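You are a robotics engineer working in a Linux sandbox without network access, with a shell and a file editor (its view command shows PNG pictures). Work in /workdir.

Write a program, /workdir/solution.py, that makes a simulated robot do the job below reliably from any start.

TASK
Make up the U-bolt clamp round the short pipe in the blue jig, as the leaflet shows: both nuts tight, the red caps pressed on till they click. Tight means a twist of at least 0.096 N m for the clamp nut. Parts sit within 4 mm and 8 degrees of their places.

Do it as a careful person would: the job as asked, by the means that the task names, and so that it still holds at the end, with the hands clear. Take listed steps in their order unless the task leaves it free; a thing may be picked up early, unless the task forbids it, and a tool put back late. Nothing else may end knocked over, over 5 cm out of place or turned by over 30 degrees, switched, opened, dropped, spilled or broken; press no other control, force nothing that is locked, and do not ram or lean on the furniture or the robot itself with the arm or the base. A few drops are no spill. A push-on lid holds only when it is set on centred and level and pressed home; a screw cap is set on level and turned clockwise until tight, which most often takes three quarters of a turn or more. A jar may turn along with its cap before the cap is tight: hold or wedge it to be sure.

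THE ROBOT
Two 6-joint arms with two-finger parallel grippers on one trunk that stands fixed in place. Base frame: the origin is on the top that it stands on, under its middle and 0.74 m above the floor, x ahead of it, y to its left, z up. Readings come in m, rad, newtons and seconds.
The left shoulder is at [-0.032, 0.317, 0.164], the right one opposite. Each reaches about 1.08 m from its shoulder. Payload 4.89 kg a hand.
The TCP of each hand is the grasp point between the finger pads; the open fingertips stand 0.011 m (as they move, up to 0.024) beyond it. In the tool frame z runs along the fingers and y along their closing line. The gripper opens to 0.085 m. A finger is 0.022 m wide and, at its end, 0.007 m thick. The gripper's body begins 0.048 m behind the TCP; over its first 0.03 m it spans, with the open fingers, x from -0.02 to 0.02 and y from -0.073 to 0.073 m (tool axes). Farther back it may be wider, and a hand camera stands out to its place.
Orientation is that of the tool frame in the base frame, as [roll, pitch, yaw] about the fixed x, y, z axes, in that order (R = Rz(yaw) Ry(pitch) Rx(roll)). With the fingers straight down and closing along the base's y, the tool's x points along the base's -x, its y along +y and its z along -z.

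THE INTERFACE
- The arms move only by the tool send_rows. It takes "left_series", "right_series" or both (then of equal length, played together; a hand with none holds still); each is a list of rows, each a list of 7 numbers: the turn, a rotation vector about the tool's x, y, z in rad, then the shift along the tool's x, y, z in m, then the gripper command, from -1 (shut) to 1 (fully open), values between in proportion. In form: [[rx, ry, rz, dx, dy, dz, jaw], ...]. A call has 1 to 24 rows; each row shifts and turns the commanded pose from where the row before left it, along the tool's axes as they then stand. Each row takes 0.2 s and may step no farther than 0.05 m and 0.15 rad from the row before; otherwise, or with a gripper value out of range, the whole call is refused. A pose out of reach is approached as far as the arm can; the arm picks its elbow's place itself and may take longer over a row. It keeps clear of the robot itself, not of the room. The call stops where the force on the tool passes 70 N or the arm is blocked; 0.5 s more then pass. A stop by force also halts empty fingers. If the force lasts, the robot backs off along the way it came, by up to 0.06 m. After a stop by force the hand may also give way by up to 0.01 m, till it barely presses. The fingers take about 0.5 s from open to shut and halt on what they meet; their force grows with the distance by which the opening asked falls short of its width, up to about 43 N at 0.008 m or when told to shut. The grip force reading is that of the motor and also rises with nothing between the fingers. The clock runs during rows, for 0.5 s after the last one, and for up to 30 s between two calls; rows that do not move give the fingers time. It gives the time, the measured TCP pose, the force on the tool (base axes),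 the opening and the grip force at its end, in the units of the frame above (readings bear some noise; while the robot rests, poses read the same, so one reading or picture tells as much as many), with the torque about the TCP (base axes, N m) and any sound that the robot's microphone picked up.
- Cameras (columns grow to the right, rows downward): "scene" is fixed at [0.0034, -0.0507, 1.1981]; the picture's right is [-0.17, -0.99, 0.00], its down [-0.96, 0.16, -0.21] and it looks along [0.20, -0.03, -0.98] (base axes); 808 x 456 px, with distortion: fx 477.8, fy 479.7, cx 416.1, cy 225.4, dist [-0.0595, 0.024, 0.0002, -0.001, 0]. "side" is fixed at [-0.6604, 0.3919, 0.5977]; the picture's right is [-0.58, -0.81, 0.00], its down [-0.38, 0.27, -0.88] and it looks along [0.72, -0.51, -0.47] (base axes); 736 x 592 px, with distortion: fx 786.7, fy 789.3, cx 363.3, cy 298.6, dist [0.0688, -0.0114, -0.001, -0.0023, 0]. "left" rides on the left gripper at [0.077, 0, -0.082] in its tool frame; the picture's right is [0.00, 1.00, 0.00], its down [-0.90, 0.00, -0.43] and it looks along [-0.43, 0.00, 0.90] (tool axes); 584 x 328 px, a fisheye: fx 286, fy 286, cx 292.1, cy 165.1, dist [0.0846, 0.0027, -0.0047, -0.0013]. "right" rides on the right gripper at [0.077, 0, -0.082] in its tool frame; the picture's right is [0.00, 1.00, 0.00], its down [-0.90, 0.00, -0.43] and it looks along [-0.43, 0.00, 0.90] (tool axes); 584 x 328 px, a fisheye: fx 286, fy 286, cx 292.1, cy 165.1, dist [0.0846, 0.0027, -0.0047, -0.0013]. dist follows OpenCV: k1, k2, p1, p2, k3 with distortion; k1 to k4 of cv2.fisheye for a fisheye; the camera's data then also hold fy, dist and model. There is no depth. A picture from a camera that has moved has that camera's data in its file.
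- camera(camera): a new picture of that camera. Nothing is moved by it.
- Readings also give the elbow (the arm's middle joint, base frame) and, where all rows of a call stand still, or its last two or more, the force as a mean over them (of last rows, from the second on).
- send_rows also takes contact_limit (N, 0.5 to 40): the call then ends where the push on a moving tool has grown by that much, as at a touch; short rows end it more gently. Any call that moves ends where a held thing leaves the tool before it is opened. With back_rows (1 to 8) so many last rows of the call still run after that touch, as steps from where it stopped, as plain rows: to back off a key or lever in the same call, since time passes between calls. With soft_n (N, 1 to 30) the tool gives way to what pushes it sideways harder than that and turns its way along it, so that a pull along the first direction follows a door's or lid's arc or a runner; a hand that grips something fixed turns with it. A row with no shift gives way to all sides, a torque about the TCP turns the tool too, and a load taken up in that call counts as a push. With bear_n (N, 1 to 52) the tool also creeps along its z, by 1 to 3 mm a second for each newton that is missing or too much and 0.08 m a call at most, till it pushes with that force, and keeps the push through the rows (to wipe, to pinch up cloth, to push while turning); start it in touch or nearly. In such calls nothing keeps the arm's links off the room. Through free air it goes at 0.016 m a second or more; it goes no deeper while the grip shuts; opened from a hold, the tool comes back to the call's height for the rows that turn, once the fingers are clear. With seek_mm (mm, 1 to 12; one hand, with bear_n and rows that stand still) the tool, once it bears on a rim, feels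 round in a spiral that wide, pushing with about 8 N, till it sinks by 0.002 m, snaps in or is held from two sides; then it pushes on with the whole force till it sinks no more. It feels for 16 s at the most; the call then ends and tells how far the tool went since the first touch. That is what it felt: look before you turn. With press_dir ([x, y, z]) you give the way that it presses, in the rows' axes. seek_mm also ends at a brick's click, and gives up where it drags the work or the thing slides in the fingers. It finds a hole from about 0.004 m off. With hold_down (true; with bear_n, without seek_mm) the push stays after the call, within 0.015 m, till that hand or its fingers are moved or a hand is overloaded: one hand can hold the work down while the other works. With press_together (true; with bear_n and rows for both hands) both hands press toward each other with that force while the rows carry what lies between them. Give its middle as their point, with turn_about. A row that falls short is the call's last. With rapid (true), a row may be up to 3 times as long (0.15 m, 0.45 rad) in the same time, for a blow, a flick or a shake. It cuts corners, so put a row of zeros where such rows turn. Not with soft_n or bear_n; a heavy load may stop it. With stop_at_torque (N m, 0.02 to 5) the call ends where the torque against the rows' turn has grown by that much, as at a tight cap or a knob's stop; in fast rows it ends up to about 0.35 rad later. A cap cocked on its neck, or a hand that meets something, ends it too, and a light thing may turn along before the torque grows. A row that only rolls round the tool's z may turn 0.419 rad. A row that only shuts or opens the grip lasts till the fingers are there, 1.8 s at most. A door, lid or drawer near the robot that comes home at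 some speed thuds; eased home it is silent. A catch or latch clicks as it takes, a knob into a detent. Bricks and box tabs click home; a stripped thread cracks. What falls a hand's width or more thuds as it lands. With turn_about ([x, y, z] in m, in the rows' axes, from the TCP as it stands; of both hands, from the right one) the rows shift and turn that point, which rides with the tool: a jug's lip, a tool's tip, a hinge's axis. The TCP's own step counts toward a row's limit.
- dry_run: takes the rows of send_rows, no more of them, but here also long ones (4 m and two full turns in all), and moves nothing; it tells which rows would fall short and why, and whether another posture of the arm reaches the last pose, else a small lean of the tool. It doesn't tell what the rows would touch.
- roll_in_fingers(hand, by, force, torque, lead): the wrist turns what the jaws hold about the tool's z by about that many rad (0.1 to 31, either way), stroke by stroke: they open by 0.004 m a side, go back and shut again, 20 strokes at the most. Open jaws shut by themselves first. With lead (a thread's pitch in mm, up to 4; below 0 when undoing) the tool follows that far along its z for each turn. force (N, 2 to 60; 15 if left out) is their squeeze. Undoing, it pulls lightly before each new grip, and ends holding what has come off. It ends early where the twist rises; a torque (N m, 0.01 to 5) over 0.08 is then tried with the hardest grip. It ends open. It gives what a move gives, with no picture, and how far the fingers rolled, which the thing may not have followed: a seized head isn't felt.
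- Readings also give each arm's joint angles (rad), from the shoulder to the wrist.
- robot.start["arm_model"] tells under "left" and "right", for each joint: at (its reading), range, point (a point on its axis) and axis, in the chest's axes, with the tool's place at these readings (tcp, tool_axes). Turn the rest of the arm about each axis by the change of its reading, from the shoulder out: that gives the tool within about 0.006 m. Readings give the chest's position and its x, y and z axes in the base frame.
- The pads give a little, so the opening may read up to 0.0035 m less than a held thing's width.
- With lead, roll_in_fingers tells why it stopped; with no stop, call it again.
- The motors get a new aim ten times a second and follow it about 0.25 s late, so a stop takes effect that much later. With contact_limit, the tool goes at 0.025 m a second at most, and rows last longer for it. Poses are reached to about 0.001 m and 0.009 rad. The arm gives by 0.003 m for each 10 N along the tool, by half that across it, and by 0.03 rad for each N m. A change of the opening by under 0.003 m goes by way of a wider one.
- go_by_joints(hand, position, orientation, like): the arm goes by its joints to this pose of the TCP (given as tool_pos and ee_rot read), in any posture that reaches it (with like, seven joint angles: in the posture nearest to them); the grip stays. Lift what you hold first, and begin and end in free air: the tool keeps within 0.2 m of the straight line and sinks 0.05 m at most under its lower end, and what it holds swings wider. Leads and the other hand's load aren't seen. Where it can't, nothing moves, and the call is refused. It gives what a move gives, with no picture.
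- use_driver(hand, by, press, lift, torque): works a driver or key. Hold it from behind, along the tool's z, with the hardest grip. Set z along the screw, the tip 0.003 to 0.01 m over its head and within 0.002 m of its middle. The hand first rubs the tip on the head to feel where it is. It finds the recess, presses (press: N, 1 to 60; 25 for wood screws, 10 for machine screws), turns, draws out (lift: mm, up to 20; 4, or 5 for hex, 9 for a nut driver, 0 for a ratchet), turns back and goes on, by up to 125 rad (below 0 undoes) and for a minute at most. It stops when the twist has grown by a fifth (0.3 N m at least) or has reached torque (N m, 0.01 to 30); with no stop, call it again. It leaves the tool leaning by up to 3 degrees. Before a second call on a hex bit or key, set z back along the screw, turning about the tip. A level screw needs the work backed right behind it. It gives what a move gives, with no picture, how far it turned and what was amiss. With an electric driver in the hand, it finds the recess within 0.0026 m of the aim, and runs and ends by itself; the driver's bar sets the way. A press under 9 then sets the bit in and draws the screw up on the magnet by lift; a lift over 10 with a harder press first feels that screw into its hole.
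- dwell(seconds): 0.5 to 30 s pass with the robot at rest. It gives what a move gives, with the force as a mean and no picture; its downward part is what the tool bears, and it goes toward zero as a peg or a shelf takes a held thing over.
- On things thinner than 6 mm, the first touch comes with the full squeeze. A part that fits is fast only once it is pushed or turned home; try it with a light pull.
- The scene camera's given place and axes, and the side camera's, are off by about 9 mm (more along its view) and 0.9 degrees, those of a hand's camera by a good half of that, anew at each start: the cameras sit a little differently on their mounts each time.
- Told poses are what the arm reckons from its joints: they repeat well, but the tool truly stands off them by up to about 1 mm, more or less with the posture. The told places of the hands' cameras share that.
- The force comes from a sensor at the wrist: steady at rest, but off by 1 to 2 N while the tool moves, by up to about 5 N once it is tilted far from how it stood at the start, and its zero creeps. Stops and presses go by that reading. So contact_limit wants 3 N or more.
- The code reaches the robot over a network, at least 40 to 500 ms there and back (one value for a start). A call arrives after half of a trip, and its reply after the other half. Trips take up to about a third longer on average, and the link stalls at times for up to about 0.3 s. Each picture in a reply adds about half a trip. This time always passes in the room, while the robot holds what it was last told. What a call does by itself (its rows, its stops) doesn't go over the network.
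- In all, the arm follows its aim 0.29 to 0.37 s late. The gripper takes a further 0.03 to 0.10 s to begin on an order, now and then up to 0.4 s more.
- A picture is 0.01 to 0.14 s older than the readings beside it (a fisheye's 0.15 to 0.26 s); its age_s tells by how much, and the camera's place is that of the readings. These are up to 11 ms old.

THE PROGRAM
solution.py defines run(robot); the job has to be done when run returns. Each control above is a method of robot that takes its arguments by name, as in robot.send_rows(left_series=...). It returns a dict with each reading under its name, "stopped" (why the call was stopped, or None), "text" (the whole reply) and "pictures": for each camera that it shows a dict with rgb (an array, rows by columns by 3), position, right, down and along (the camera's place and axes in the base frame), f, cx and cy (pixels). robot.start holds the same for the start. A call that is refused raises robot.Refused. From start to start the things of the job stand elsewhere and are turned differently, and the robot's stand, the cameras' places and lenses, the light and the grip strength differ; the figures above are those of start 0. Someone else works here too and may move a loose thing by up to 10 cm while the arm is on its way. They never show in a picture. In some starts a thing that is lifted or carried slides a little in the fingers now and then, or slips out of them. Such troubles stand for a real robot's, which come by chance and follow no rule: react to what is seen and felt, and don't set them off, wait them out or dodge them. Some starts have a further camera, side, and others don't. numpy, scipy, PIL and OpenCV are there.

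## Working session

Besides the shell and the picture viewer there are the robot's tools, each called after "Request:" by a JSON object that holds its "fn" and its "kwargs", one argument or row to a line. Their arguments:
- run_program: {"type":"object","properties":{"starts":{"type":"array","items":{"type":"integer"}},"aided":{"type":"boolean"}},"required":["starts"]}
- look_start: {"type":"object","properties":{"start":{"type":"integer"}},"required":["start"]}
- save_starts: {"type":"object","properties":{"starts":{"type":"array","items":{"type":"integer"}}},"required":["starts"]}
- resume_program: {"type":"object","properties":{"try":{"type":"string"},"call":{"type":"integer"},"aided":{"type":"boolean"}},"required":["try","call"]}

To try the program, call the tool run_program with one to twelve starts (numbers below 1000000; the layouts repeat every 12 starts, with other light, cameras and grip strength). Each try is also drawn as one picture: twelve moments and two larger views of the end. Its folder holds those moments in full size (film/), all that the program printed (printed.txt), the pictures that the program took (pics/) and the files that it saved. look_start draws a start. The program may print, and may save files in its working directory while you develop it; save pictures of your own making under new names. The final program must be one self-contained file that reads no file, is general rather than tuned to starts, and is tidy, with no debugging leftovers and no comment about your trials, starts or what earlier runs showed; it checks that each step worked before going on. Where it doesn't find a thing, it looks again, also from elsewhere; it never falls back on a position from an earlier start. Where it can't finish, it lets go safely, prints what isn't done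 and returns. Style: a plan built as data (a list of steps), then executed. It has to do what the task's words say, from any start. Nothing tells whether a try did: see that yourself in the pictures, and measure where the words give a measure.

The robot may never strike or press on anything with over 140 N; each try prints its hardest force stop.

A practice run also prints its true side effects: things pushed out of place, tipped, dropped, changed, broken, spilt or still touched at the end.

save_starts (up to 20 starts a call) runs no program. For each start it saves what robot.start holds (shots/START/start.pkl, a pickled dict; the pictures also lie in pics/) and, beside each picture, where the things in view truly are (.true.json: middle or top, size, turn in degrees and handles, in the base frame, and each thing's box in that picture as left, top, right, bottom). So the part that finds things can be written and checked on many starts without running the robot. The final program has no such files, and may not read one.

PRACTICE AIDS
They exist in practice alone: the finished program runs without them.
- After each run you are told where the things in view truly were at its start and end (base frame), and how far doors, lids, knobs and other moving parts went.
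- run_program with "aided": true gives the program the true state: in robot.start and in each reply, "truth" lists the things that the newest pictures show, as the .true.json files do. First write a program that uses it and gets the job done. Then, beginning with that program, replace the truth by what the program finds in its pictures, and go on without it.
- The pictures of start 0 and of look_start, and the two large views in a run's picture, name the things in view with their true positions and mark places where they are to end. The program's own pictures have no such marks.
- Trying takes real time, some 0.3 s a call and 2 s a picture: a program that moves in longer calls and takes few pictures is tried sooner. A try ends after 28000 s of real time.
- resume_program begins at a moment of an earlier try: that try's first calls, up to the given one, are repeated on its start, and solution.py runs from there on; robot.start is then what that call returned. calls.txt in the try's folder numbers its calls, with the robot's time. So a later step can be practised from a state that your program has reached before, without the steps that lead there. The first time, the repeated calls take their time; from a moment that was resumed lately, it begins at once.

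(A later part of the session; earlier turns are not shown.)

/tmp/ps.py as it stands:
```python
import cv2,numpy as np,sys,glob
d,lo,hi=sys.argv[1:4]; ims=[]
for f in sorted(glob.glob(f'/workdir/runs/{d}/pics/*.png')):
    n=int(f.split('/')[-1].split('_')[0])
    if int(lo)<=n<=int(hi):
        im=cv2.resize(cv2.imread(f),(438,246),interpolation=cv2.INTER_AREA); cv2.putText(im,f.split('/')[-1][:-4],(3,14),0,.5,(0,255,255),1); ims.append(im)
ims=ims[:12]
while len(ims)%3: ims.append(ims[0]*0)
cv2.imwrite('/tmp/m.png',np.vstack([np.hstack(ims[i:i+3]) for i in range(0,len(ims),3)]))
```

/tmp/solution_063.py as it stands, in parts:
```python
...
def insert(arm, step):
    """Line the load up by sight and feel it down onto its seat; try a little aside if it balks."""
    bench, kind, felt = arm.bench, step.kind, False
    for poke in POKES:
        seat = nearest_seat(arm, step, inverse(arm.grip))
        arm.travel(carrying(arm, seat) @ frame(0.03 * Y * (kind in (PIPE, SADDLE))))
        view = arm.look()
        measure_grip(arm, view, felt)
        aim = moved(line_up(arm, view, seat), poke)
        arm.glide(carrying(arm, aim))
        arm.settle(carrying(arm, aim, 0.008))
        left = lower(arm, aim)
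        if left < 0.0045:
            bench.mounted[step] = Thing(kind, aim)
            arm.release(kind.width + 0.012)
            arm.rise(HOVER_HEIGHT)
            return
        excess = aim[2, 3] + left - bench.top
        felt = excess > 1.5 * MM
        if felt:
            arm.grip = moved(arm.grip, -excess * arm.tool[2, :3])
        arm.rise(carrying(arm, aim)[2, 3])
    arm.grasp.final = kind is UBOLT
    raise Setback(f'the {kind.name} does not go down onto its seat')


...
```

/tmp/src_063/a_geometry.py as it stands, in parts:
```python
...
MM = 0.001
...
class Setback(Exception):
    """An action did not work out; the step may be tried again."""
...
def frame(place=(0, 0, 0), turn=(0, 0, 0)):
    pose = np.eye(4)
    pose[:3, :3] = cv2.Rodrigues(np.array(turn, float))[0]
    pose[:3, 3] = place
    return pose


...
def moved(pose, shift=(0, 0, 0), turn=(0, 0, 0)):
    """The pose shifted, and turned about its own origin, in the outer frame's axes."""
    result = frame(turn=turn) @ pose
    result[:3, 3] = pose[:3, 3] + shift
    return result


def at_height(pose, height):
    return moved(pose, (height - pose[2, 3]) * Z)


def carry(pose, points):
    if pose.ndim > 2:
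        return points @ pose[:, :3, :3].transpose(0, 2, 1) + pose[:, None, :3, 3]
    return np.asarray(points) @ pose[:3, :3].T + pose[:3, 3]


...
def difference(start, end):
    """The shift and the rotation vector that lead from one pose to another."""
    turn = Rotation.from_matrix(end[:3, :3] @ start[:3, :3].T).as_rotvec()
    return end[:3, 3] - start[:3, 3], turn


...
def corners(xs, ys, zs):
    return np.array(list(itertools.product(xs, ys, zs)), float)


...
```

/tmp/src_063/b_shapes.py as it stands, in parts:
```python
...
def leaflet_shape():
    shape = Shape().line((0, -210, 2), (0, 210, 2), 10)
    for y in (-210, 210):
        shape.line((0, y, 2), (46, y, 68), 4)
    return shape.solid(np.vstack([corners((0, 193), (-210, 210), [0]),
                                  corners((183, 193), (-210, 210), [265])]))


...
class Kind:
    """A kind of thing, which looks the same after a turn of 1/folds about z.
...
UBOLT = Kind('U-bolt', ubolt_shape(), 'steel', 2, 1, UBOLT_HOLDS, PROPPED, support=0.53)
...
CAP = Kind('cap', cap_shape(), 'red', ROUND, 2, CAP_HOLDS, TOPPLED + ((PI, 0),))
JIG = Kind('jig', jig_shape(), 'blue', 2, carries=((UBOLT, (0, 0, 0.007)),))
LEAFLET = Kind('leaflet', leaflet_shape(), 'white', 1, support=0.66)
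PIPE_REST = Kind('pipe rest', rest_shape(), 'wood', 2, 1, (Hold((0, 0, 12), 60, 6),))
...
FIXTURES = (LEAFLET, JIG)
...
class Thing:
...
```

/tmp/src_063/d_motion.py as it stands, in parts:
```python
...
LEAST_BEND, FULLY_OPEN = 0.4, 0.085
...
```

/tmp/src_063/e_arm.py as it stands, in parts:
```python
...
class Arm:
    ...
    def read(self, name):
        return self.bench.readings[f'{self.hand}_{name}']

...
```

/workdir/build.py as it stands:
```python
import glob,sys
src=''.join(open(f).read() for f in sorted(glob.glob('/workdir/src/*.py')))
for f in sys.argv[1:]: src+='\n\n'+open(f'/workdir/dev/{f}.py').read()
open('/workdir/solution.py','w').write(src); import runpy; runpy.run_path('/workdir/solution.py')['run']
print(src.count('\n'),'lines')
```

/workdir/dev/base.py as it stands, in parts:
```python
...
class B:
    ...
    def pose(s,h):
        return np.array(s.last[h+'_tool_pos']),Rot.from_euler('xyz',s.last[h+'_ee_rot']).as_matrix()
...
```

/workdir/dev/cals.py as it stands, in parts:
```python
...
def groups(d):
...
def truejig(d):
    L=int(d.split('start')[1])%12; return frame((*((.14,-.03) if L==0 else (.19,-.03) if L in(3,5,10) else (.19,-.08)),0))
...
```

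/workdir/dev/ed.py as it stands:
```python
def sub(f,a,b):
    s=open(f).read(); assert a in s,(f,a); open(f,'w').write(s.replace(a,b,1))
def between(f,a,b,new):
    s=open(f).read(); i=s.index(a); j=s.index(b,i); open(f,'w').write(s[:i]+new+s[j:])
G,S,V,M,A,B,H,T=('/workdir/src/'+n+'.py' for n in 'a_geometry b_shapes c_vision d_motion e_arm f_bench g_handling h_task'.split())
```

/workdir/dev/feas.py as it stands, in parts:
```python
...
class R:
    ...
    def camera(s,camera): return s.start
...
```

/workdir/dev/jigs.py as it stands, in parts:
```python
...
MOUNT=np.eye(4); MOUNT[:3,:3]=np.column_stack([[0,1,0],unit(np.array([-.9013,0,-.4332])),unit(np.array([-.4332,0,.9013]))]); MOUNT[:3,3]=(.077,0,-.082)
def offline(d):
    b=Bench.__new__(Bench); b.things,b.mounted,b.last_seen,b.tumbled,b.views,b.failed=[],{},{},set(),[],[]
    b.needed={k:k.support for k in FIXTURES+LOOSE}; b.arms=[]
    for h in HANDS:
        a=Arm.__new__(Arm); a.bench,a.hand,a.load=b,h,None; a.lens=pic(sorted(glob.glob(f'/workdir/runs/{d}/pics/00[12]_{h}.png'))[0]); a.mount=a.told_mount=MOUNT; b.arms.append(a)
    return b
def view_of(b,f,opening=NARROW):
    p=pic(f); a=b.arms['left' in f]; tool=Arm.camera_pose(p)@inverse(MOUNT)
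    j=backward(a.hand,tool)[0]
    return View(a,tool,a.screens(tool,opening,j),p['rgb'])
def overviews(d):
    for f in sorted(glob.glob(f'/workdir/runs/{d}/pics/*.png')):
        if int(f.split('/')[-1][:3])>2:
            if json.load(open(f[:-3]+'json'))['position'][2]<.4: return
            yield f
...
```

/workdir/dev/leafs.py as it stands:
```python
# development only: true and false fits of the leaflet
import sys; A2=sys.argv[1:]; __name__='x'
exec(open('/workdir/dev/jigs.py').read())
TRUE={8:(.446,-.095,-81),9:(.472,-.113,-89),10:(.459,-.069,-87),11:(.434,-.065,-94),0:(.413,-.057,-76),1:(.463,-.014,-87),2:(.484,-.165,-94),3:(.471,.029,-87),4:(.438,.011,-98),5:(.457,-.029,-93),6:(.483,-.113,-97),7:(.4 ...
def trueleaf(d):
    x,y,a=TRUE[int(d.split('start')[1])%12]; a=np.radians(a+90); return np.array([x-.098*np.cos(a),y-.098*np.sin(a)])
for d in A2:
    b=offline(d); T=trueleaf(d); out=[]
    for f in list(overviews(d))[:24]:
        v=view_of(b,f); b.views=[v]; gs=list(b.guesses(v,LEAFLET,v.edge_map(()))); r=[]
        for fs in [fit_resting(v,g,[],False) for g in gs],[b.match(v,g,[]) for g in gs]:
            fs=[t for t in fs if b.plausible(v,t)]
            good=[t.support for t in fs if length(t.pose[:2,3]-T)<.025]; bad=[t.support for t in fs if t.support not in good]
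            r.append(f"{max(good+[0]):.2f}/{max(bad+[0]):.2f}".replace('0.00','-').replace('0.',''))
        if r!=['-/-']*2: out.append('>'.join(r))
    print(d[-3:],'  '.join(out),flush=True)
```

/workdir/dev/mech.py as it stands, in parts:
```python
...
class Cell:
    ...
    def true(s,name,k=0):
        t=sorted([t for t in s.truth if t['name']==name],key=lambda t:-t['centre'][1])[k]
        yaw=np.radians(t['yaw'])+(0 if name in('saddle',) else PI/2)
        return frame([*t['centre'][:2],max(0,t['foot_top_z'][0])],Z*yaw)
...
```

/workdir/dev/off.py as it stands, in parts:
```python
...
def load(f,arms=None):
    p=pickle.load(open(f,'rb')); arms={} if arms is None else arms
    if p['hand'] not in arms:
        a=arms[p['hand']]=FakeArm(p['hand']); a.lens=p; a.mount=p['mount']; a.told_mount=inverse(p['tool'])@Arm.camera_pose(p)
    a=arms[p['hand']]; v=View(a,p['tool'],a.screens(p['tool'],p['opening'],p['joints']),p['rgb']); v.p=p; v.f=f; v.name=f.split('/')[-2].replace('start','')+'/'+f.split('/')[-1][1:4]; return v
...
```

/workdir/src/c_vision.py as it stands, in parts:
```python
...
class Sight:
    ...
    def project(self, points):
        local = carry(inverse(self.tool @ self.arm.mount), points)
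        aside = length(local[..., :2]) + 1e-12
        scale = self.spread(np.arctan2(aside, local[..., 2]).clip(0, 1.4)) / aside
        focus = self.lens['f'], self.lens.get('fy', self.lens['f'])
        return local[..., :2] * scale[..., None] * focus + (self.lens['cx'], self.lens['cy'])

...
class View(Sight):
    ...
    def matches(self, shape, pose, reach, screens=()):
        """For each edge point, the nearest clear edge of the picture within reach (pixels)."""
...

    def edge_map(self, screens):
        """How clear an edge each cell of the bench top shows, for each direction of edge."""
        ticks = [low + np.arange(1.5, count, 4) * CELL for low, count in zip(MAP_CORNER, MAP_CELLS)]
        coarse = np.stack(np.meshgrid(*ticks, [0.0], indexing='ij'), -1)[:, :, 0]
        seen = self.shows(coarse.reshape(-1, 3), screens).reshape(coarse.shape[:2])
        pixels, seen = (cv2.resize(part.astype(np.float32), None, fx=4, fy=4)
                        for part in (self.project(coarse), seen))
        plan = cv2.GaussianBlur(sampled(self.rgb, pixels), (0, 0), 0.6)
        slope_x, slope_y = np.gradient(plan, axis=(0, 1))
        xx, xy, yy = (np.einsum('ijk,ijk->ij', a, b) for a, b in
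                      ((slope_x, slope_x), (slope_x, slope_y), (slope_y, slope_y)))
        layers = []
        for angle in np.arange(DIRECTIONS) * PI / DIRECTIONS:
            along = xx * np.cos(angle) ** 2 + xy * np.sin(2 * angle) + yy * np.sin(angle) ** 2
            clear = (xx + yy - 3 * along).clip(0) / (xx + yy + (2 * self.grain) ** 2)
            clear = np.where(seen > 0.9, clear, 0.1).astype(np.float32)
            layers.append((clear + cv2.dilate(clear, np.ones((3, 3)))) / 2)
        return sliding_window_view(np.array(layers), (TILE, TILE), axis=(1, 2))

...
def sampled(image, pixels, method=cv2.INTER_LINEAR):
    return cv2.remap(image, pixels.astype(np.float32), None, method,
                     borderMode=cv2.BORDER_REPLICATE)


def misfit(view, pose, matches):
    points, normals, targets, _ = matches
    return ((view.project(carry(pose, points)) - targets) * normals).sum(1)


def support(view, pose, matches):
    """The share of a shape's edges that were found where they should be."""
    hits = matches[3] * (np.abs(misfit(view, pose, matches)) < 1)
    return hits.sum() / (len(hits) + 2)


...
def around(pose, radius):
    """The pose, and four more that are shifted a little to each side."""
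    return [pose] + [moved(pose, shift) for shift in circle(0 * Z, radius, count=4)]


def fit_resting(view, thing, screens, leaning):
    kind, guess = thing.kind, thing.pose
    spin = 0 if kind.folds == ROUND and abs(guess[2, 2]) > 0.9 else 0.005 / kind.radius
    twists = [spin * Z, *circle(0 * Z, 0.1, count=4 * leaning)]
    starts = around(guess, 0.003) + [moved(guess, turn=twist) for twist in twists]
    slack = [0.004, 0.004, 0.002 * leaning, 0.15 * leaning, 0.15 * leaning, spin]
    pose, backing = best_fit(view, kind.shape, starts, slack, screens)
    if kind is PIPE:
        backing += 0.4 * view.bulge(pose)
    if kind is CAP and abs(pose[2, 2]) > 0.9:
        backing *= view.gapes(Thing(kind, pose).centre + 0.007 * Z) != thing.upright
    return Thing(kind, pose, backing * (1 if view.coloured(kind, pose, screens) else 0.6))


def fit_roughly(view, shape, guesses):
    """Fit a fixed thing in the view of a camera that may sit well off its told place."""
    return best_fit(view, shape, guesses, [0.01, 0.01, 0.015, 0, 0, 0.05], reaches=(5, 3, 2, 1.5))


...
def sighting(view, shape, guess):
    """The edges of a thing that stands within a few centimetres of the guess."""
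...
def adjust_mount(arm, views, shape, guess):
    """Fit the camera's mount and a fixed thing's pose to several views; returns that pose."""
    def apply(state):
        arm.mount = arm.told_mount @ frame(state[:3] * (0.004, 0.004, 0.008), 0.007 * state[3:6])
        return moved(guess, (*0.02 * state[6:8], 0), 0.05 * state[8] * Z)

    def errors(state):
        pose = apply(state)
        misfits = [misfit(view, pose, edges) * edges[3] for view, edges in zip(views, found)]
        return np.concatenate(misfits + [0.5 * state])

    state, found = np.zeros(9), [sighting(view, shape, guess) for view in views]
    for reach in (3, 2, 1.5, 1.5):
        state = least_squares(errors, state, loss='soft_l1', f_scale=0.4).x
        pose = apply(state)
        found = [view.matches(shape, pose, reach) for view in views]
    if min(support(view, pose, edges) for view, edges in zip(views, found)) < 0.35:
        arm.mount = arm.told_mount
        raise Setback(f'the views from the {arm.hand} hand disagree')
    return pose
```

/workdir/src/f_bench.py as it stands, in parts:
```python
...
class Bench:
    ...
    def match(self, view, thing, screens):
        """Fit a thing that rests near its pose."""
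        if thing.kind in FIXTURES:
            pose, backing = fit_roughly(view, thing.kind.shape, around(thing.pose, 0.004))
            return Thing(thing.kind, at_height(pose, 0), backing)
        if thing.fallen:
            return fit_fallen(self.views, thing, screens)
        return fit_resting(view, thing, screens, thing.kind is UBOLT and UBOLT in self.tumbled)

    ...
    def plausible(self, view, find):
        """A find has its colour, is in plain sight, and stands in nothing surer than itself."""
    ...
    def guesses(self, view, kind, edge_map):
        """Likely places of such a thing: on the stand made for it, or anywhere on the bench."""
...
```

View /tmp/m.png

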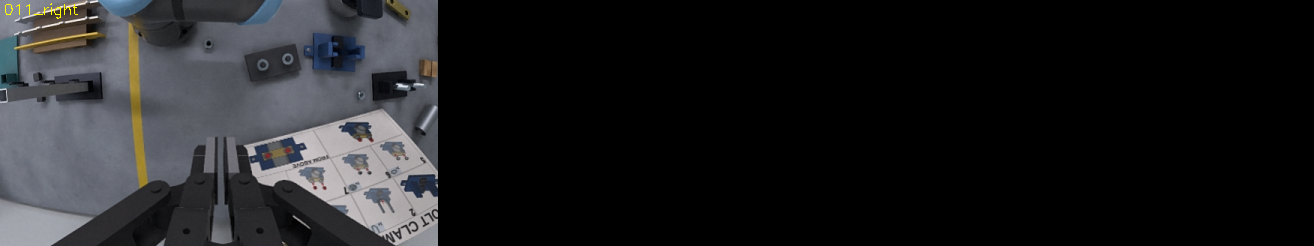

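```bash
cd /workdir && grep -n "def corners" -A4 src/a_geometry.py; sed -i 's/    j=backward(a.hand,tool)\[0\]/    j=backward(a.hand,tool)[0]; j=PARKED[a.hand] if np.isnan(j).any() else j/' dev/jigs.py && python - <<'EOF'
s=open('/workdir/dev/leafs.py').read()
s=s[:s.index('for d in A2')]+'''def step(v,pose):
    strips = carry(pose, corners((-0.008, 0.008), np.linspace(-0.2, 0.2, 21), [0]))
    before, behind = sampled(v.rgb, v.project(strips).reshape(2, -1, 2)).mean(-1)
    return np.median(behind/(before+1))
for d in A2:
    b=offline(d); T=trueleaf(d)
    for f in list(overviews(d))[:24]:
        v=view_of(b,f); b.views=[v]; gs=list(b.guesses(v,LEAFLET,v.edge_map(())))
        for t in [fit_resting(v,g,[],False) for g in gs]:
            if b.plausible(v,t) and t.support>.45:
                e=t.pose[:2,:2].T@(t.pose[:2,3]-T)/MM
                print(d[-3:],f[-13:-10],'%.2f %.0f %.0f %.2f'%(t.support,*e,step(v,t.pose)),flush=True)
'''
open('/workdir/dev/leafs.py','w').write(s)
EOF
export OMP_NUM_THREADS=1; (python dev/leafs.py $(ls runs | grep -E "^063_|^05[234]") > /tmp/j1.txt 2>&1 &  python dev/leafs.py $(ls runs | grep -E "^05[58]_start2|^04[689]|^05[01]") > /tmp/j2.txt 2>&1; wait); cat /tmp/j1.txt /tmp/j2.txt > /tmp/j.txt; wc -l /tmp/j.txt; echo TRUE; awk '$4<20 && $4>-20' /tmp/j.txt | sort -k6 -n | head -8; echo FALSE;  awk '$4>=20 || $4<=-20' /tmp/j.txt | sort -k6 -n -r | head -12; echo WORST; awk '$4<20 && $4>-20 && $3>.66' /tmp/j.txt | sort -k4 -n | sed -n '1,4p;$p';  awk '$4<20 && $4>-20 && $3>.66 && ($5>20 || $5<-20)' /tmp/j.txt
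```

```text
102:def corners(xs, ys, zs):
103-    return np.array(list(itertools.product(xs, ys, zs)), float)
104-
105-
106-def solid_distances(points, solids):
47 /tmp/j.txt
TRUE
  File "/workdir/dev/leafs.py", line 12, in <module>
  File "/workdir/dev/leafs.py", line 12, in <module>
  File "<string>", line 12, in offline
  File "<string>", line 12, in offline
101 011 0.55 16 5 1.11
109 011 0.60 11 1 1.35
102 012 0.65 6 0 1.66
100 012 0.67 6 -3 1.67
FALSE
103 012 0.58 20 17 1.09
100 012 0.49 58 -1 1.07
107 010 0.65 52 10 1.04
107 010 0.63 53 10 1.04
103 012 0.59 72 35 1.01
101 011 0.47 61 3 1.01
111 011 0.68 75 22 1.00
111 011 0.49 70 22 1.00
110 013 0.60 82 64 0.99
109 011 0.58 66 -1 0.99
108 011 0.62 78 86 0.99
106 011 0.72 73 -27 0.99
WORST
109 011 0.81 -2 11 2.01
107 010 0.81 -1 19 1.77
111 011 0.80 -1 -0 2.02
101 011 0.73 0 2 1.78
  File "<string>", line 12, in offline
  File "/workdir/dev/leafs.py", line 12, in <module>
  File "<string>", line 12, in offline
  File "/workdir/dev/leafs.py", line 12, in <module>
  File "<string>", line 12, in offline
```

```bash
cd /workdir && export OMP_NUM_THREADS=1; R=$(for d in $(ls runs | grep -E "^063_|^05[0-58]|^04[689]"); do ls runs/$d/pics/001_right.png >/dev/null 2>&1 && echo $d; done); echo $R | wc -w; (python dev/leafs.py $(echo "$R" | sed -n '1~2p') > /tmp/j1.txt 2>&1 &  python dev/leafs.py $(echo "$R" | sed -n '2~2p') > /tmp/j2.txt 2>&1; wait); cat /tmp/j1.txt /tmp/j2.txt > /tmp/j.txt; wc -l /tmp/j.txt; echo TRUE; awk '$4<20 && $4>-20' /tmp/j.txt | sort -k6 -n | head -12; echo FALSE;  awk '$4>=20 || $4<=-20' /tmp/j.txt | sort -k6 -n -r | head -8; echo WORST; awk '$4<20 && $4>-20 && $3>.66' /tmp/j.txt | sort -k4 -n | sed -n '1,4p;$p';  awk '$4<20 && $4>-20 && $3>.66 && ($5>20 || $5<-20)' /tmp/j.txt
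```

```text
68
254 /tmp/j.txt
TRUE
207 010 0.52 19 -13 1.02
217 013 0.62 18 28 1.06
t78 010 0.62 8 -14 1.09
101 011 0.55 16 5 1.11
t67 011 0.57 4 12 1.16
228 010 0.55 2 9 1.25
t60 071 0.59 8 6 1.26
109 011 0.60 11 1 1.35
228 069 0.73 11 20 1.46
228 072 0.68 11 12 1.54
t60 025 0.48 3 8 1.65
102 012 0.65 6 0 1.66
FALSE
103 012 0.58 20 17 1.09
219 009 0.64 20 12 1.08
100 012 0.49 58 -1 1.07
220 010 0.57 50 23 1.04
107 010 0.65 52 10 1.04
107 010 0.63 53 10 1.04
235 011 0.53 41 12 1.03
223 010 0.54 53 14 1.03
WORST
t67 011 0.75 -12 11 1.93
208 010 0.68 -8 -3 1.77
208 010 0.80 -8 5 1.86
221 010 0.79 -8 7 1.95
228 072 0.68 11 12 1.54
217 013 0.71 8 27 1.88
228 025 0.67 2 -21 1.93
228 078 0.67 -2 22 2.09
```

```bash
cd /workdir && cat > /tmp/e1.py <<'EOF'
exec(open('/workdir/dev/ed.py').read())
sub(B,'''        if thing.kind in FIXTURES:
            pose, backing = fit_roughly(view, thing.kind.shape, around(thing.pose, 0.004))
            return Thing(thing.kind, at_height(pose, 0), backing)
''','''        if thing.kind is JIG:
            pose, backing = fit_roughly(view, JIG.shape, around(thing.pose, 0.004))
            return Thing(JIG, at_height(pose, 0), backing)
''')
sub(V,'''    def edge_map(self, screens):''','''    def fronts(self, pose):
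        """Whether the darker bench begins at the front edge of a leaflet at this pose."""
        strips = carry(pose, corners((-0.008, 0.008), np.linspace(-0.2, 0.2, 21), [0]))
        bench, card = sampled(self.rgb, self.project(strips).reshape(2, -1, 2)).mean(-1)
        return np.median(card / (bench + 1)) > 1.2

    def edge_map(self, screens):''')
sub(V,'''    if kind is CAP and abs(pose[2, 2]) > 0.9:''','''    if kind is LEAFLET:
        backing *= 1 if view.fronts(pose) else 0.7
    if kind is CAP and abs(pose[2, 2]) > 0.9:''')
sub(S,'''carries=((UBOLT, (0, 0, 0.007)),))
LEAFLET = Kind('leaflet', leaflet_shape(), 'white', 1, support=0.66)''','''carries=((UBOLT, (0, 0, 0.007)),), support=0.53)
LEAFLET = Kind('leaflet', leaflet_shape(), 'white', 1, support=0.63)''')
EOF
python /tmp/e1.py; grep -n "^JIG\|^LEAFLET" src/b_shapes.py; python build.py; python dev/lint.py
cat > /tmp/t.py <<'EOF'
import sys; sys.argv=sys.argv[:1]
exec(open('/workdir/dev/cals.py').read())
d='063_start228'; b=offline(d); a=b.arms[0]; a.jig=None
for g in list(groups(d))[:2]:
  vs=[view_of(b,f,FULLY_OPEN) for f in g]; a.mount=a.told_mount=MOUNT
  try: P=adjust_mount(a,vs,JIG.shape,truejig(d)); true=a.mount; print('ok',(difference(MOUNT,true)[0]/MM).round(1))
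  except Setback: print('disagree')
rng=np.random.default_rng(3)
for k in range(8):
    E=frame((*rng.normal(0,.005,2),(.023,-.023)[k%2]),rng.normal(0,.009,3)); a.mount=a.told_mount=true@E
    guess=moved(P,(*rng.normal(0,.008,2),0),rng.normal(0,.01)*Z); s=[]
    for v in vs:
        m=sighting(v,JIG.shape,guess); keep=a.mount; a.mount=true; s.append(round(float(np.median(abs(misfit(v,P,m)))),1)); a.mount=keep
    try: adjust_mount(a,vs,JIG.shape,guess); r='ok'
    except Setback: r='FAIL'
    print(k,s,r,flush=True)
EOF
OMP_NUM_THREADS=1 python /tmp/t.py
```

```text
279:JIG = Kind('jig', jig_shape(), 'blue', 2, carries=((UBOLT, (0, 0, 0.007)),), support=0.53)
280:LEAFLET = Kind('leaflet', leaflet_shape(), 'white', 1, support=0.63)
2039 lines
undefined ['refusal', 'setback']
unused ['_']
undefined global top self
long []
ok [-4.8 -0.  17.6]
ok [-4.6  0.1 17.5]
0 [0.5, 1.1, 1.6, 1.8, 1.5] ok
1 [0.5, 0.5, 0.5, 0.3, 0.5] ok
2 [5.1, 6.1, 0.5, 0.3, 1.1] FAIL
3 [0.4, 0.5, 0.5, 0.3, 0.5] ok
4 [5.8, 3.7, 0.5, 0.3, 0.5] ok
5 [0.4, 0.5, 0.4, 0.3, 0.4] ok
6 [5.7, 1.0, 0.4, 0.3, 0.5] ok
7 [0.4, 0.5, 0.5, 0.3, 0.5] ok
```

```bash
cd /workdir && cat > /tmp/e1.py <<'EOF'
exec(open('/workdir/dev/ed.py').read())
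s=open(V).read(); i=s.index("    state, found = np.zeros(9)")
open(V,'w').write(s[:i]+'''    state = np.zeros(9)
    for enough in (0.5, 0.45, 0.35):
        found = [sighting(view, shape, apply(state)) for view in views]
        for reach in (3, 2, 1.5, 1.5):
            state = least_squares(errors, state, loss='soft_l1', f_scale=0.4).x
            pose = apply(state)
            found = [view.matches(shape, pose, reach) for view in views]
        if min(support(view, pose, edges) for view, edges in zip(views, found)) > enough:
            return pose
    arm.mount = arm.told_mount
    raise Setback(f'the views from the {arm.hand} hand disagree')
''')
EOF
python /tmp/e1.py; sed -i "s/adjust_mount(a,vs,JIG.shape,guess); r='ok'/adjust_mount(a,vs,JIG.shape,guess); r=length(difference(true,a.mount)[0])\/MM/" /tmp/t.py
export OMP_NUM_THREADS=1; (python /tmp/t.py > /tmp/j1.txt 2>&1; python dev/stress.py 063_start224 063_start228 >> /tmp/j1.txt 2>&1) & python dev/stress.py 058_start217 058_start216 058_start212 063_start232 063_start225 > /tmp/j2.txt 2>&1; wait; cat /tmp/j1.txt /tmp/j2.txt
```

```text
ok [-4.8 -0.  17.6]
ok [-4.6  0.1 17.5]
0 [0.5, 1.1, 1.6, 1.8, 1.5] 0.26468379399676334
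1 [0.5, 0.5, 0.5, 0.3, 0.5] 0.025977023443476684
2 [5.1, 6.1, 0.5, 0.3, 1.1] 0.03399794056532316
3 [0.4, 0.5, 0.5, 0.3, 0.5] 0.04461433265420324
4 [5.8, 3.7, 0.5, 0.3, 0.5] 0.05018117391682304
5 [0.4, 0.5, 0.4, 0.3, 0.4] 0.030385884181077766
6 [5.7, 1.0, 0.4, 0.3, 0.5] 0.03327736244417848
7 [0.4, 0.5, 0.5, 0.3, 0.5] 0.024537956087861874
224 [0 l0.72 j0.66 e12 0.1] [0 l0.73 j0.67 e7 0.0] [0 l0.82 j0.67 e10 0.1] [0 l0.74 j0.67 e3 0.0]
228 [1 l0.73 j0.56 e7 0.0] [1 l0.72 j0.58 e11 0.0] [1 l0.80 j0.59 e16 0.1] [1 l0.74 j0.57 e2 0.0]
217 [0 l0.66 j0.61 e12 0.0] [0 l0.69 j0.63 e7 0.0] [0 l0.74 j0.62 e11 0.0] [0 l0.68 j0.62 e3 0.0]
216 [1 l0.73 j0.64 e6 0.1] [0 l0.73 j0.67 e14 0.0] [1 l0.90 j0.66 e17 0.0] [0 l0.74 j0.68 e7 0.0]
212 [0 l0.72 j0.74 e12 0.0] [0 l0.74 j0.76 e2 0.0] [0 l0.76 j0.74 e1 0.0] [0 l0.78 j0.75 e12 0.0]
232 [0 l0.75 j0.67 e14 0.0] [0 l0.71 j0.68 e11 0.1] [0 l0.85 j0.71 e9 0.0] [0 l0.72 j0.67 e3 0.0]
225 [0 l0.74 j0.72 e14 0.0] [0 l0.73 j0.73 e9 0.0] [0 l0.83 j0.73 e9 0.0] [0 l0.80 j0.73 e15 0.0]
```

```bash
cd /workdir && python - <<'EOF'
import glob,json
for s in (225,232,233,224):
    print(s,' '.join(f"{f.split('/')[-1][:5]}:{json.load(open(f))['position'][2]*1000:.0f}" for f in sorted(glob.glob(f'runs/063_start{s}/pics/*.json'))[18:]))
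EOF
```

```text
225 060_l:297 064_l:297 074_r:244 077_r:213 089_r:246 101_r:220 112_l:231 115_l:160 127_l:234 137_l:222 147_r:229 151_r:160 163_r:238 174_r:221 184_l:231 187_l:174 201_l:224 209_l:221 214_l:231 218_l:174 230_l:224 238_l:220 242_l:232 246_l:152 259_l:230 267_l:221 272_l:230 275_l:153 286_l:230 297_l:220 299_l:221 393_l:231 396_l:153 408_l:231 415_l:220 418_l:221 422_l:221 424_l:221 427_l:221 434_l:232 437_l:154 448_l:231 457_l:221 460_l:298 463_l:297 466_l:298 471_l:261 474_l:183 495_l:297 500_l:261 503_l:182 526_l:261 529_l:182 553_l:230 556_l:153 567_l:229 577_l:222 608_l:232 610_l:298
232 060_l:298 064_l:298 067_l:297 078_r:243 081_r:214 093_r:248 105_r:220 110_r:232 114_r:160 129_r:236 141_r:220 152_r:220 158_r:230 161_r:158 173_r:235 182_r:220 192_l:230 195_l:174 209_l:224 220_l:221 226_l:232 229_l:174 243_l:225 252_l:221 257_l:231 260_l:151 277_l:231 281_l:152 292_l:229 303_l:221 307_l:297 313_l:231 316_l:151 327_l:230 335_l:221 427_l:231 430_l:153 441_l:230 448_l:221 452_l:230 455_l:152 468_l:230 478_l:221 509_l:231
233 058_l:298 062_l:297 065_l:298 072_l:244 075_l:214 088_l:246 098_l:221 109_r:253 112_r:182 128_r:258 138_r:231 142_r:160 153_r:238 164_r:221 174_l:231 178_l:159 193_l:299 198_l:205 202_l:132 214_l:209 224_l:232 227_l:157 242_l:237 252_l:220 258_l:230 261_l:174 272_l:227 279_l:221 285_l:230 288_l:173 302_l:224 311_l:221 321_r:231 324_r:151 338_r:228 348_r:221 350_r:220 353_r:297 355_r:297 360_r:205 363_r:127 378_r:205 387_r:231 391_r:151 403_r:229 414_r:221 503_r:231 506_r:153 516_r:228 527_r:220 536_l:230 539_l:153 552_l:230 561_l:220 590_l:231
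224 060_r:466 065_r:467 070_r:466 074_r:221 077_r:221 081_r:221 083_r:220 087_r:220 096_l:222 099_l:220 102_l:221 105_l:220 108_l:221 112_l:298 114_l:297 118_l:297 121_l:296 126_l:297 136_r:243 139_r:214 150_r:246 161_r:220 166_r:231 169_r:161 181_r:236 193_r:220 198_r:232 202_r:158 216_r:237 225_r:220 235_l:230 238_l:173 252_l:225 260_l:221 265_l:231 268_l:174 281_l:226 291_l:221 297_l:231 300_l:153 307_l:232 313_l:231 316_l:151 328_l:230 339_l:222 342_l:220 352_r:231 355_r:152 366_r:229 377_r:221 470_r:231 473_r:153 486_r:231 496_r:220 506_l:230 509_l:152 522_l:231 532_l:220 563_l:231
```

```bash
cd /workdir && python /tmp/ps.py 063_start225 393 458; cp /tmp/m.png /tmp/m1.png; python - <<'EOF'
import cv2,numpy as np,glob
ims=[]
for s,ns in ((232,(257,260,277)),(233,(174,178,193)),(224,(297,300,307))):
    for n in ns:
        im=cv2.resize(cv2.imread(glob.glob(f'/workdir/runs/063_start{s}/pics/{n}_*.png')[0]),(438,246),interpolation=cv2.INTER_AREA); cv2.putText(im,f'{s} {n}',(3,14),0,.5,(0,255,255),1); ims.append(im)
cv2.imwrite('/tmp/m.png',np.vstack([np.hstack(ims[i:i+3]) for i in range(0,len(ims),3)]))
EOF
```

```text
(no output)
```

View /tmp/m1.png

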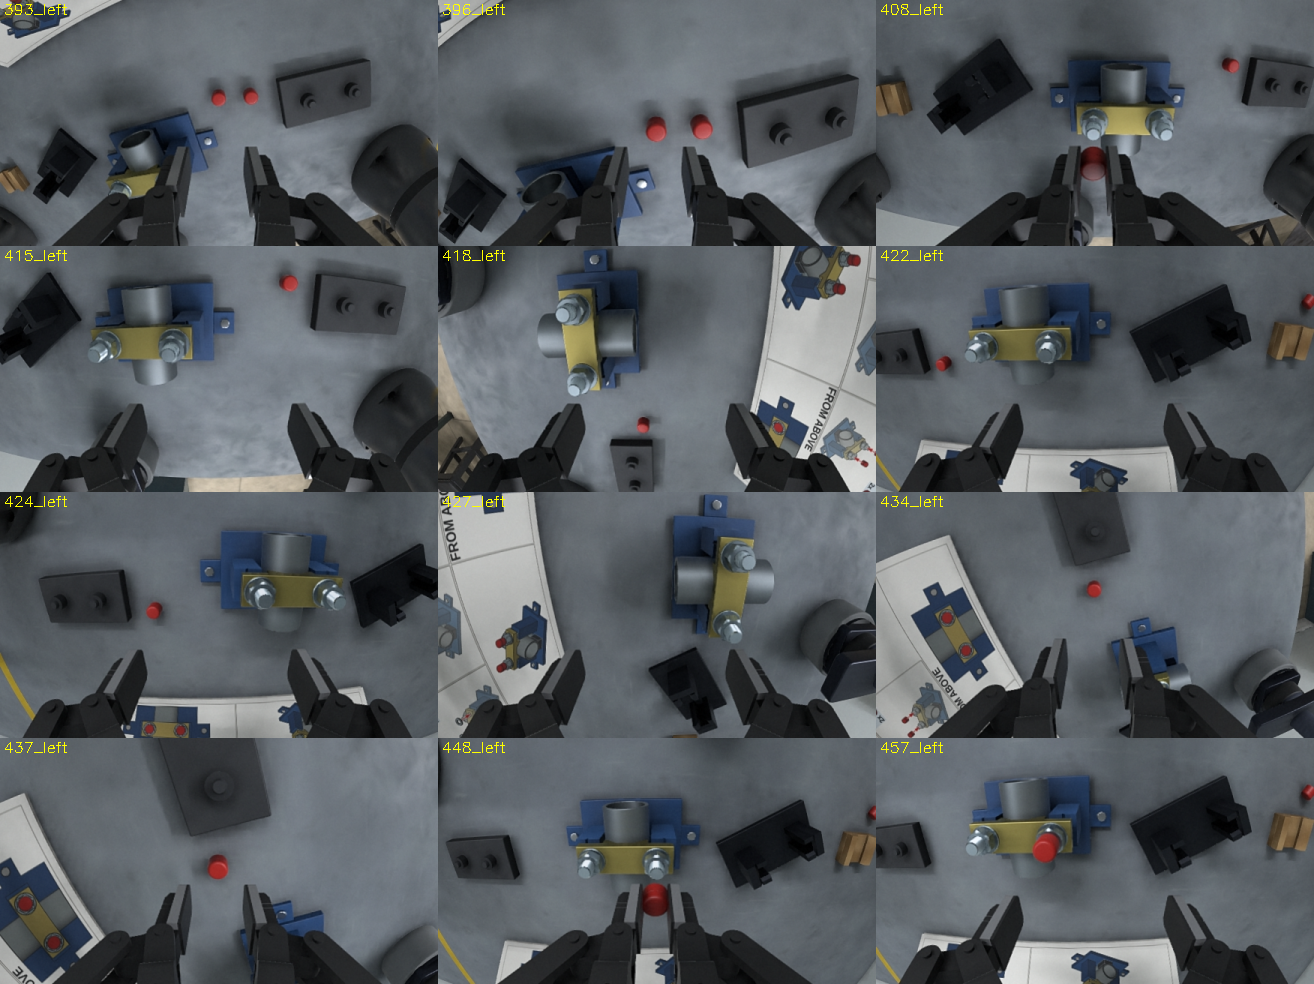

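View /tmp/m.png

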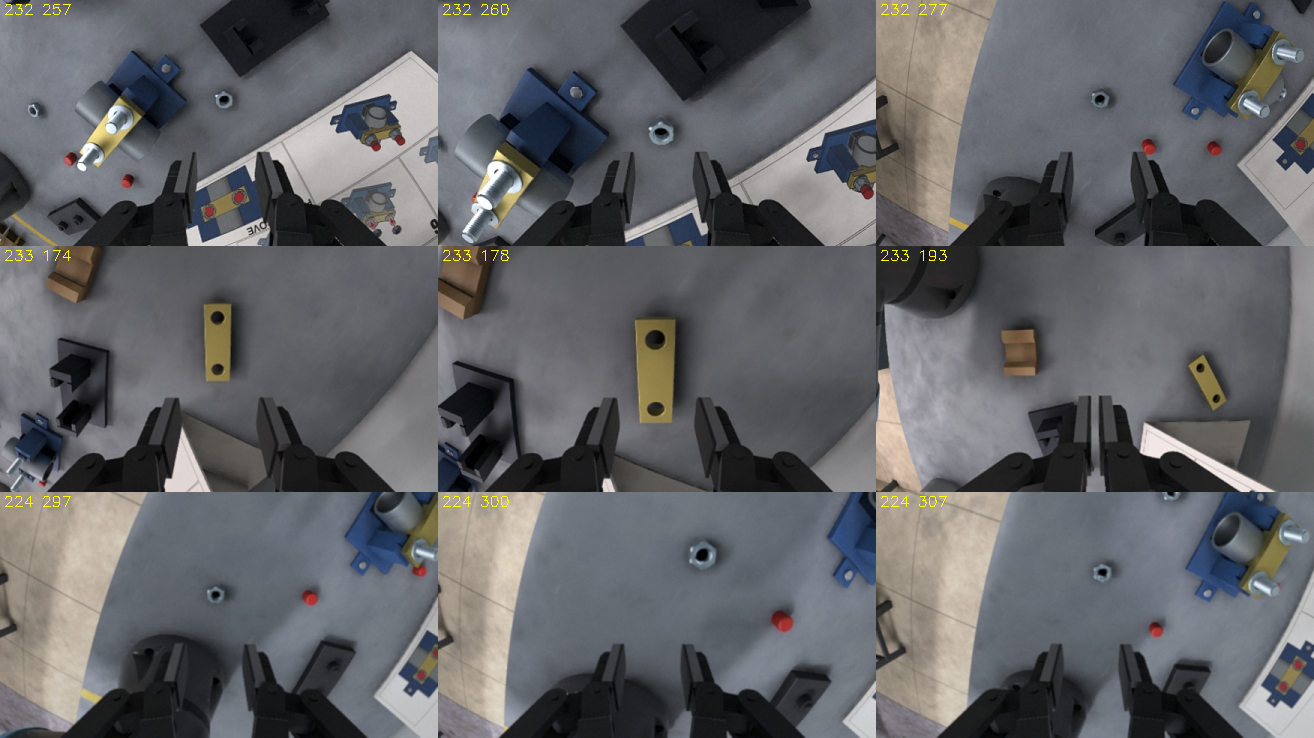

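```bash
cd /workdir && grep -n "roll_in" runs/063_start225/calls.txt | tail -1; sed -n '352,385p' runs/063_start225/calls.txt | tr '\n' ';'; echo; python - <<'EOF'
import cv2,numpy as np,glob
ims=[]
for n in (408,448,567):
    im=cv2.resize(cv2.imread(glob.glob(f'/workdir/runs/063_start225/pics/{n}_*.png')[0])[130:270,222:362],None,fx=3,fy=3,interpolation=cv2.INTER_CUBIC); cv2.putText(im,f'{n}',(3,14),0,.5,(0,255,255),1); ims.append(im)
cv2.imwrite('/tmp/m.png',np.hstack(ims))
EOF
grep -l "cap does not lie" runs/0[4-6]*/printed.txt
```

```text
340:340 873.2 s roll_in_fingers
352 889.1 s dry_run;353 890.4 s send_rows;354 891.6 s send_rows;355 892.8 s send_rows;356 894.0 s send_rows;357 895.2 s send_rows;358 898.2 s send_rows;359 899.4 s send_rows;360 901.2 s send_rows;361 903.2 s send_rows;362 905.0 s send_rows;363 905.2 s camera;364 906.6 s send_rows;365 907.8 s send_rows;366 910.7 s send_rows;367 911.9 s send_rows;368 913.3 s send_rows;369 914.9 s send_rows;370 915.1 s camera;371 915.4 s dry_run;372 918.8 s send_rows;373 918.9 s camera;374 919.2 s dry_run;375 922.6 s send_rows;376 922.7 s camera;377 924.7 s send_rows;378 924.8 s camera;379 925.1 s dry_run;380 928.5 s send_rows;381 928.6 s camera;382 929.8 s send_rows;383 929.9 s dry_run;384 931.4 s send_rows;385 933.1 s send_rows;
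runs/054_start76/printed.txt
runs/063_start225/printed.txt
```

View /tmp/m.png

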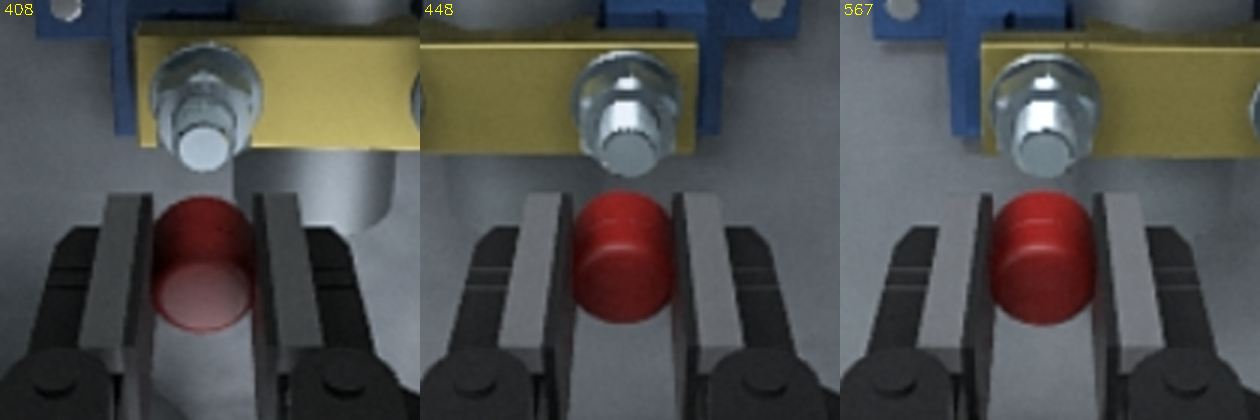

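```bash
cd /workdir && cat > solution.py <<'EOF'
import numpy as np
def run(robot):
    r=robot.start
    print(r['text'][:600])
    def show(n):
        r=robot.camera(camera='left')
        print(n,[(t.get('name'),t.get('middle'),{k:v for k,v in t.items() if 'tilt' in k or 'lean' in k or 'up' in k}) for t in r['truth'] if 'cap' in t['name'] or 'nut' in t['name']])
    show('held')
    r=robot.send_rows(left_series=[[0,0,0,0,0,0,2*.028/.085-1]]); print(r['left_tool_pos'],r['left_contact_force'],r.get('heard'))
    show('open')
EOF
```

```text
(no output)
```

Request:
{"fn": "resume_program", "kwargs": {
  "try": "063_start225",
  "call": 366,
  "aided": true
}}

```text
start 225: the program ran to its end; ended at 912 s after 3 calls; force stops 0; side effects: none; picture: runs/064_start225/film.png
truly, at the start (base frame, m): u-bolt middle [0.201, 0.088, 0.051], turned -61.0 degrees; short pipe middle [0.316, 0.292, 0.021], turned 110.0 degrees; saddle middle [0.319, 0.187, 0.008], turned 80.0 degrees; clamp washer middle [0.216, -0.274, 0.027], turned -90.0 degrees; clamp washer middle [0.216, -0.33, 0.027], turned -90.0 degrees; clamp nut middle [0.004, -0.281, 0.005], turned -58.0 degrees; red thread cap middle [0.234, -0.211, 0.008], turned 43.0 degrees; clamp nut middle [0.129, -0.259, 0.005], turned 89.0 degrees; red thread cap middle [0.241, -0.176, 0.008], turned 2.0 degrees; leaflet middle [0.472, -0.113, 0.133], turned -89.0 degrees; rack post middle [0.261, -0.664, 0.128], turned -90.0 degrees; rack post middle [0.261, -0.736, 0.128], turned -90.0 degrees; washer board middle [0.216, -0.302, 0.015], turned -90.0 degrees
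truly, at the end (base frame, m): u-bolt middle [0.19, -0.08, 0.051], turned -91.0 degrees; short pipe middle [0.19, -0.08, 0.042], turned 90.0 degrees; saddle middle [0.191, -0.079, 0.063], turned 89.0 degrees; clamp washer middle [0.191, -0.052, 0.073], turned -70.0 degrees; clamp washer middle [0.19, -0.107, 0.073], turned -90.0 degrees; clamp nut middle [0.19, -0.107, 0.08], turned -31.0 degrees; red thread cap middle [0.234, -0.212, 0.008], turned 43.0 degrees; clamp nut middle [0.191, -0.051, 0.08], turned 89.0 degrees; red thread cap middle [0.204, 0.195, 0.008], turned -14.0 degrees; black holder middle [0.201, 0.088, 0.026], turned -61.0 degrees; washer board middle [0.216, -0.302, 0.015], turned -90.0 degrees; leaflet middle [0.472, -0.113, 0.133], turned -89.0 degrees; pipe rest middle [0.2, 0.24, 0.01], turned -90.0 degrees
t: 910.7
left_tool_pos: [0.1923, -0.0517, 0.1197]
left_ee_rot: [3.135, -0.003, -0.002]
left_contact_force: [0.5, 0.5, 0.6]
left_torque: [-0.08, 0.05, 0.01]
left_opening: 0.0155
left_grasp_force: 33.7
left_joint angles: [1.019, 0.113, 0.0, 2.068, 2.19, 1.569, -2.124]
left_elbow: [0.0791, 0.3751, 0.586]
right_tool_pos: [-0.2103, -0.3169, 0.7076]
right_ee_rot: [3.14, -0.002, -1.346]
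right_contact_force: [-0.8, -0.9, 0.4]
right_torque: [0.12, -0.13, 0.01]
right_opening: 0.0853
right_grasp_force: 0.0
right_joint angles: [2.293, 0.007, 0.0, 0.396, 0.401, 1.567, 0.496]
right_elbow: [0.0529, -0.4229, 
held [('clamp nut', None, {'tilt': 0}), ('red thread cap', None, {'tilt': 0}), ('clamp nut', None, {'tilt': 0}), ('red thread cap', None, {'tilt': 0})]
[0.1923, -0.0516, 0.1196] [0.2, 0.1, -0.5] None
open [('clamp nut', None, {'tilt': 0}), ('red thread cap', None, {'tilt': 0}), ('clamp nut', None, {'tilt': 0}), ('red thread cap', None, {'tilt': 90})]
```

```bash
cd /workdir && for k in cap nut washer saddle pipe U-bolt; do echo $k; grep -h -A1 "LOWER $k" runs/0[45]*/log.txt runs/061*/log.txt | grep -B1 "release<insert" | grep LOWER | awk '{printf "%.1f\n", int($NF*2+0.5)/2}' | sort -n | uniq -c | tr '\n' ' '; echo; done; grep -h -B1 "LOWER cap" runs/05[0-4]*/log.txt | grep "feel<lower" | awk '{print $5,$6,$7,$8,$9,$10,$11,$12,$NF}' | head -20; grep -n -B22 "cap does not lie" runs/054_start76/log.txt | grep -v "FIT\|travel\|look" | cut -c1-200; cat runs/064_start225/printed.txt | head -3; python /tmp/ps.py 064_start225 0 999
```

```text
cap
      2 -2.0       1 -0.5       8 -0.0      29 0.0       6 0.5       1 2.0 
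nut
      1 -2.0       9 0.0      28 0.5      13 1.0 
washer
      2 -0.0       3 0.0       2 1.0      14 1.5      10 2.0      12 2.5       7 3.0       1 3.5 
saddle
      1 -0.0       5 0.0      14 0.5       4 1.0       1 1.5       1 2.5 
pipe
      4 -0.0      17 0.0       3 0.5       2 1.0 
U-bolt
      2 -0.0      18 0.0       4 0.5       1 2.0       1 4.0 
cpu64 [190.6 -1.4 115.3] F [-1.1, 1.0, 1.1] TOUCH
cpu65 [189.5 -56.3 116.5] F [-0.1, 0.4, 0.8] TOUCH
cpu65 [191.1 -52.7 115.3] F [0.6, 0.9, 1.2] TOUCH
cpu66 [ 167.7 -218.3 26.6] F [0.2, 0.8, TOUCH
cpu67 [ 190.2 -108.6 114.7] F [0.3, 0.2, TOUCH
cpu146 [139.4 -1.4 115.3] F [0.8, 0.1, 0.5] TOUCH
cpu147 [139.3 -57.8 115.7] F [0.7, -0.7, 0.6] TOUCH
cpu69 [191.3 -53.1 116.2] F [-1.1, -0.3, 0.1] TOUCH
cpu75 [ 136.9 -172.2 27.5] F [0.2, -0.2, TOUCH
cpu75 [ 191.7 -109. 115.1] F [0.1, -0.4, TOUCH
cpu58 [190.8 -50.3 115.5] F [0.4, 0.4, 0.9] TOUCH
cpu59 [ 191. -106.1 115.4] F [0.2, 0.3, TOUCH
cpu56 [191.5 -3.1 115.8] F [0.0, 1.2, 0.3] TOUCH
cpu57 [191.3 -58.4 115.5] F [-1.2, -1.5, 1.6] TOUCH
cpu53 [190. -51.9 115.7] F [-0.7, -0.7, 1.4] TOUCH
cpu54 [ 190.1 -108.3 115.2] F [-0.4, 0.1, TOUCH
cpu66 [190.5 -3.4 116. ] F [-0.6, 0.0, TOUCH
cpu67 [188.3 -59.8 114.7] F [0.7, -0.9, 0.4] TOUCH
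cpu68 [190.8 -52.8 120.9] F [0.2, -0.1, 0.4] TOUCH
cpu68 [188.6 -52.5 115.1] F [0.0, -0.1, 1.6] TOUCH
696-#527 jaws<release<insert l 1290.1 cpu72 [ 189.6 -109.9  120.4] F [-0.2, -0.1, -0.3] op 0.0283 0.0  
697-#528 glide<rise<insert l 1291.8 cpu72 [ 189.4 -109.8  149.9] F [-0.1, -0.3, -0.6] op 0.0283 0.1  
701-    TRUE u-bolt[0, 0, 51]t1 pipe[-2, 0, 42]t9 saddle[-1, -1, 63]t2 washer[0, 27, 74]t2 washer[-1, -29, 72]t2 nut[0, -29, 80]t1 cap[-3, -29, 104]t90 nut[0, 27, 81]t1 cap[0, 26, 96]t1
705-    TRUE u-bolt[0, 0, 51]t1 pipe[-2, 0, 42]t9 saddle[-1, -1, 63]t2 washer[0, 27, 74]t2 washer[-1, -29, 72]t2 nut[0, -29, 80]t1 cap[-3, -29, 104]t90 nut[0, 27, 81]t1 cap[0, 26, 96]t1
709-    TRUE u-bolt[0, 0, 51]t1 pipe[-2, 0, 42]t9 saddle[-1, -1, 63]t2 washer[0, 27, 74]t2 washer[-1, -29, 72]t2 nut[0, -29, 80]t1 cap[-3, -29, 104]t90 nut[0, 27, 81]t1 cap[0, 26, 96]t1
713-    TRUE u-bolt[0, 0, 51]t1 pipe[-2, 0, 42]t9 saddle[-1, -1, 63]t2 washer[0, 27, 74]t2 washer[-1, -29, 72]t2 nut[0, -29, 80]t1 cap[-3, -29, 104]t90 nut[0, 27, 81]t1 cap[0, 26, 96]t1
717-    TRUE u-bolt[0, 0, 51]t1 pipe[-2, 0, 42]t9 saddle[-1, -1, 63]t2 washer[0, 27, 74]t2 washer[-1, -29, 72]t2 nut[0, -29, 80]t1 cap[-3, -29, 104]t90 nut[0, 27, 81]t1 cap[0, 26, 96]t1
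718:SETBACK the cap does not lie on its seat
t: 910.7
left_tool_pos: [0.1923, -0.0517, 0.1197]
left_ee_rot: [3.135, -0.003, -0.002]
```

View /tmp/m.png

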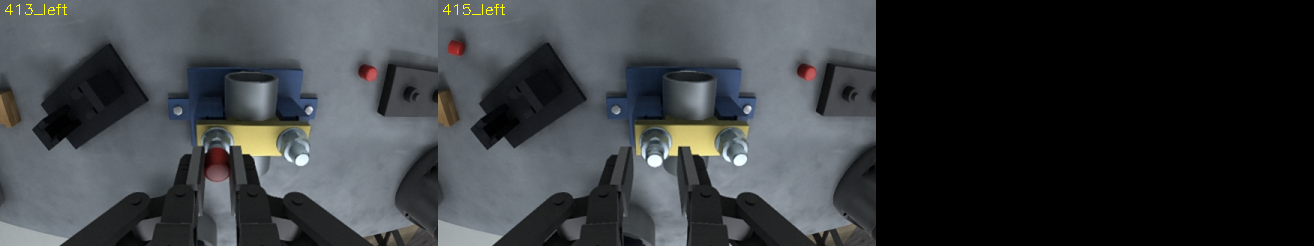

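```bash
cd /workdir && cat > /tmp/e1.py <<'EOF'
exec(open('/workdir/dev/ed.py').read())
sub(T,'''        if left < 0.0045:''','''        if left < min(0.0045, (bench.top - aim[2, 3]) / 3):''')
EOF
python /tmp/e1.py; python build.py; python dev/lint.py; rm -rf /tmp/src_065; cp -r src /tmp/src_065; cp solution.py /tmp/solution_065.py; diff /tmp/solution_063.py solution.py | grep -c '^[<>]'
```

```text
2041 lines
undefined ['refusal', 'setback']
unused ['_']
undefined global top self
long []
52
```

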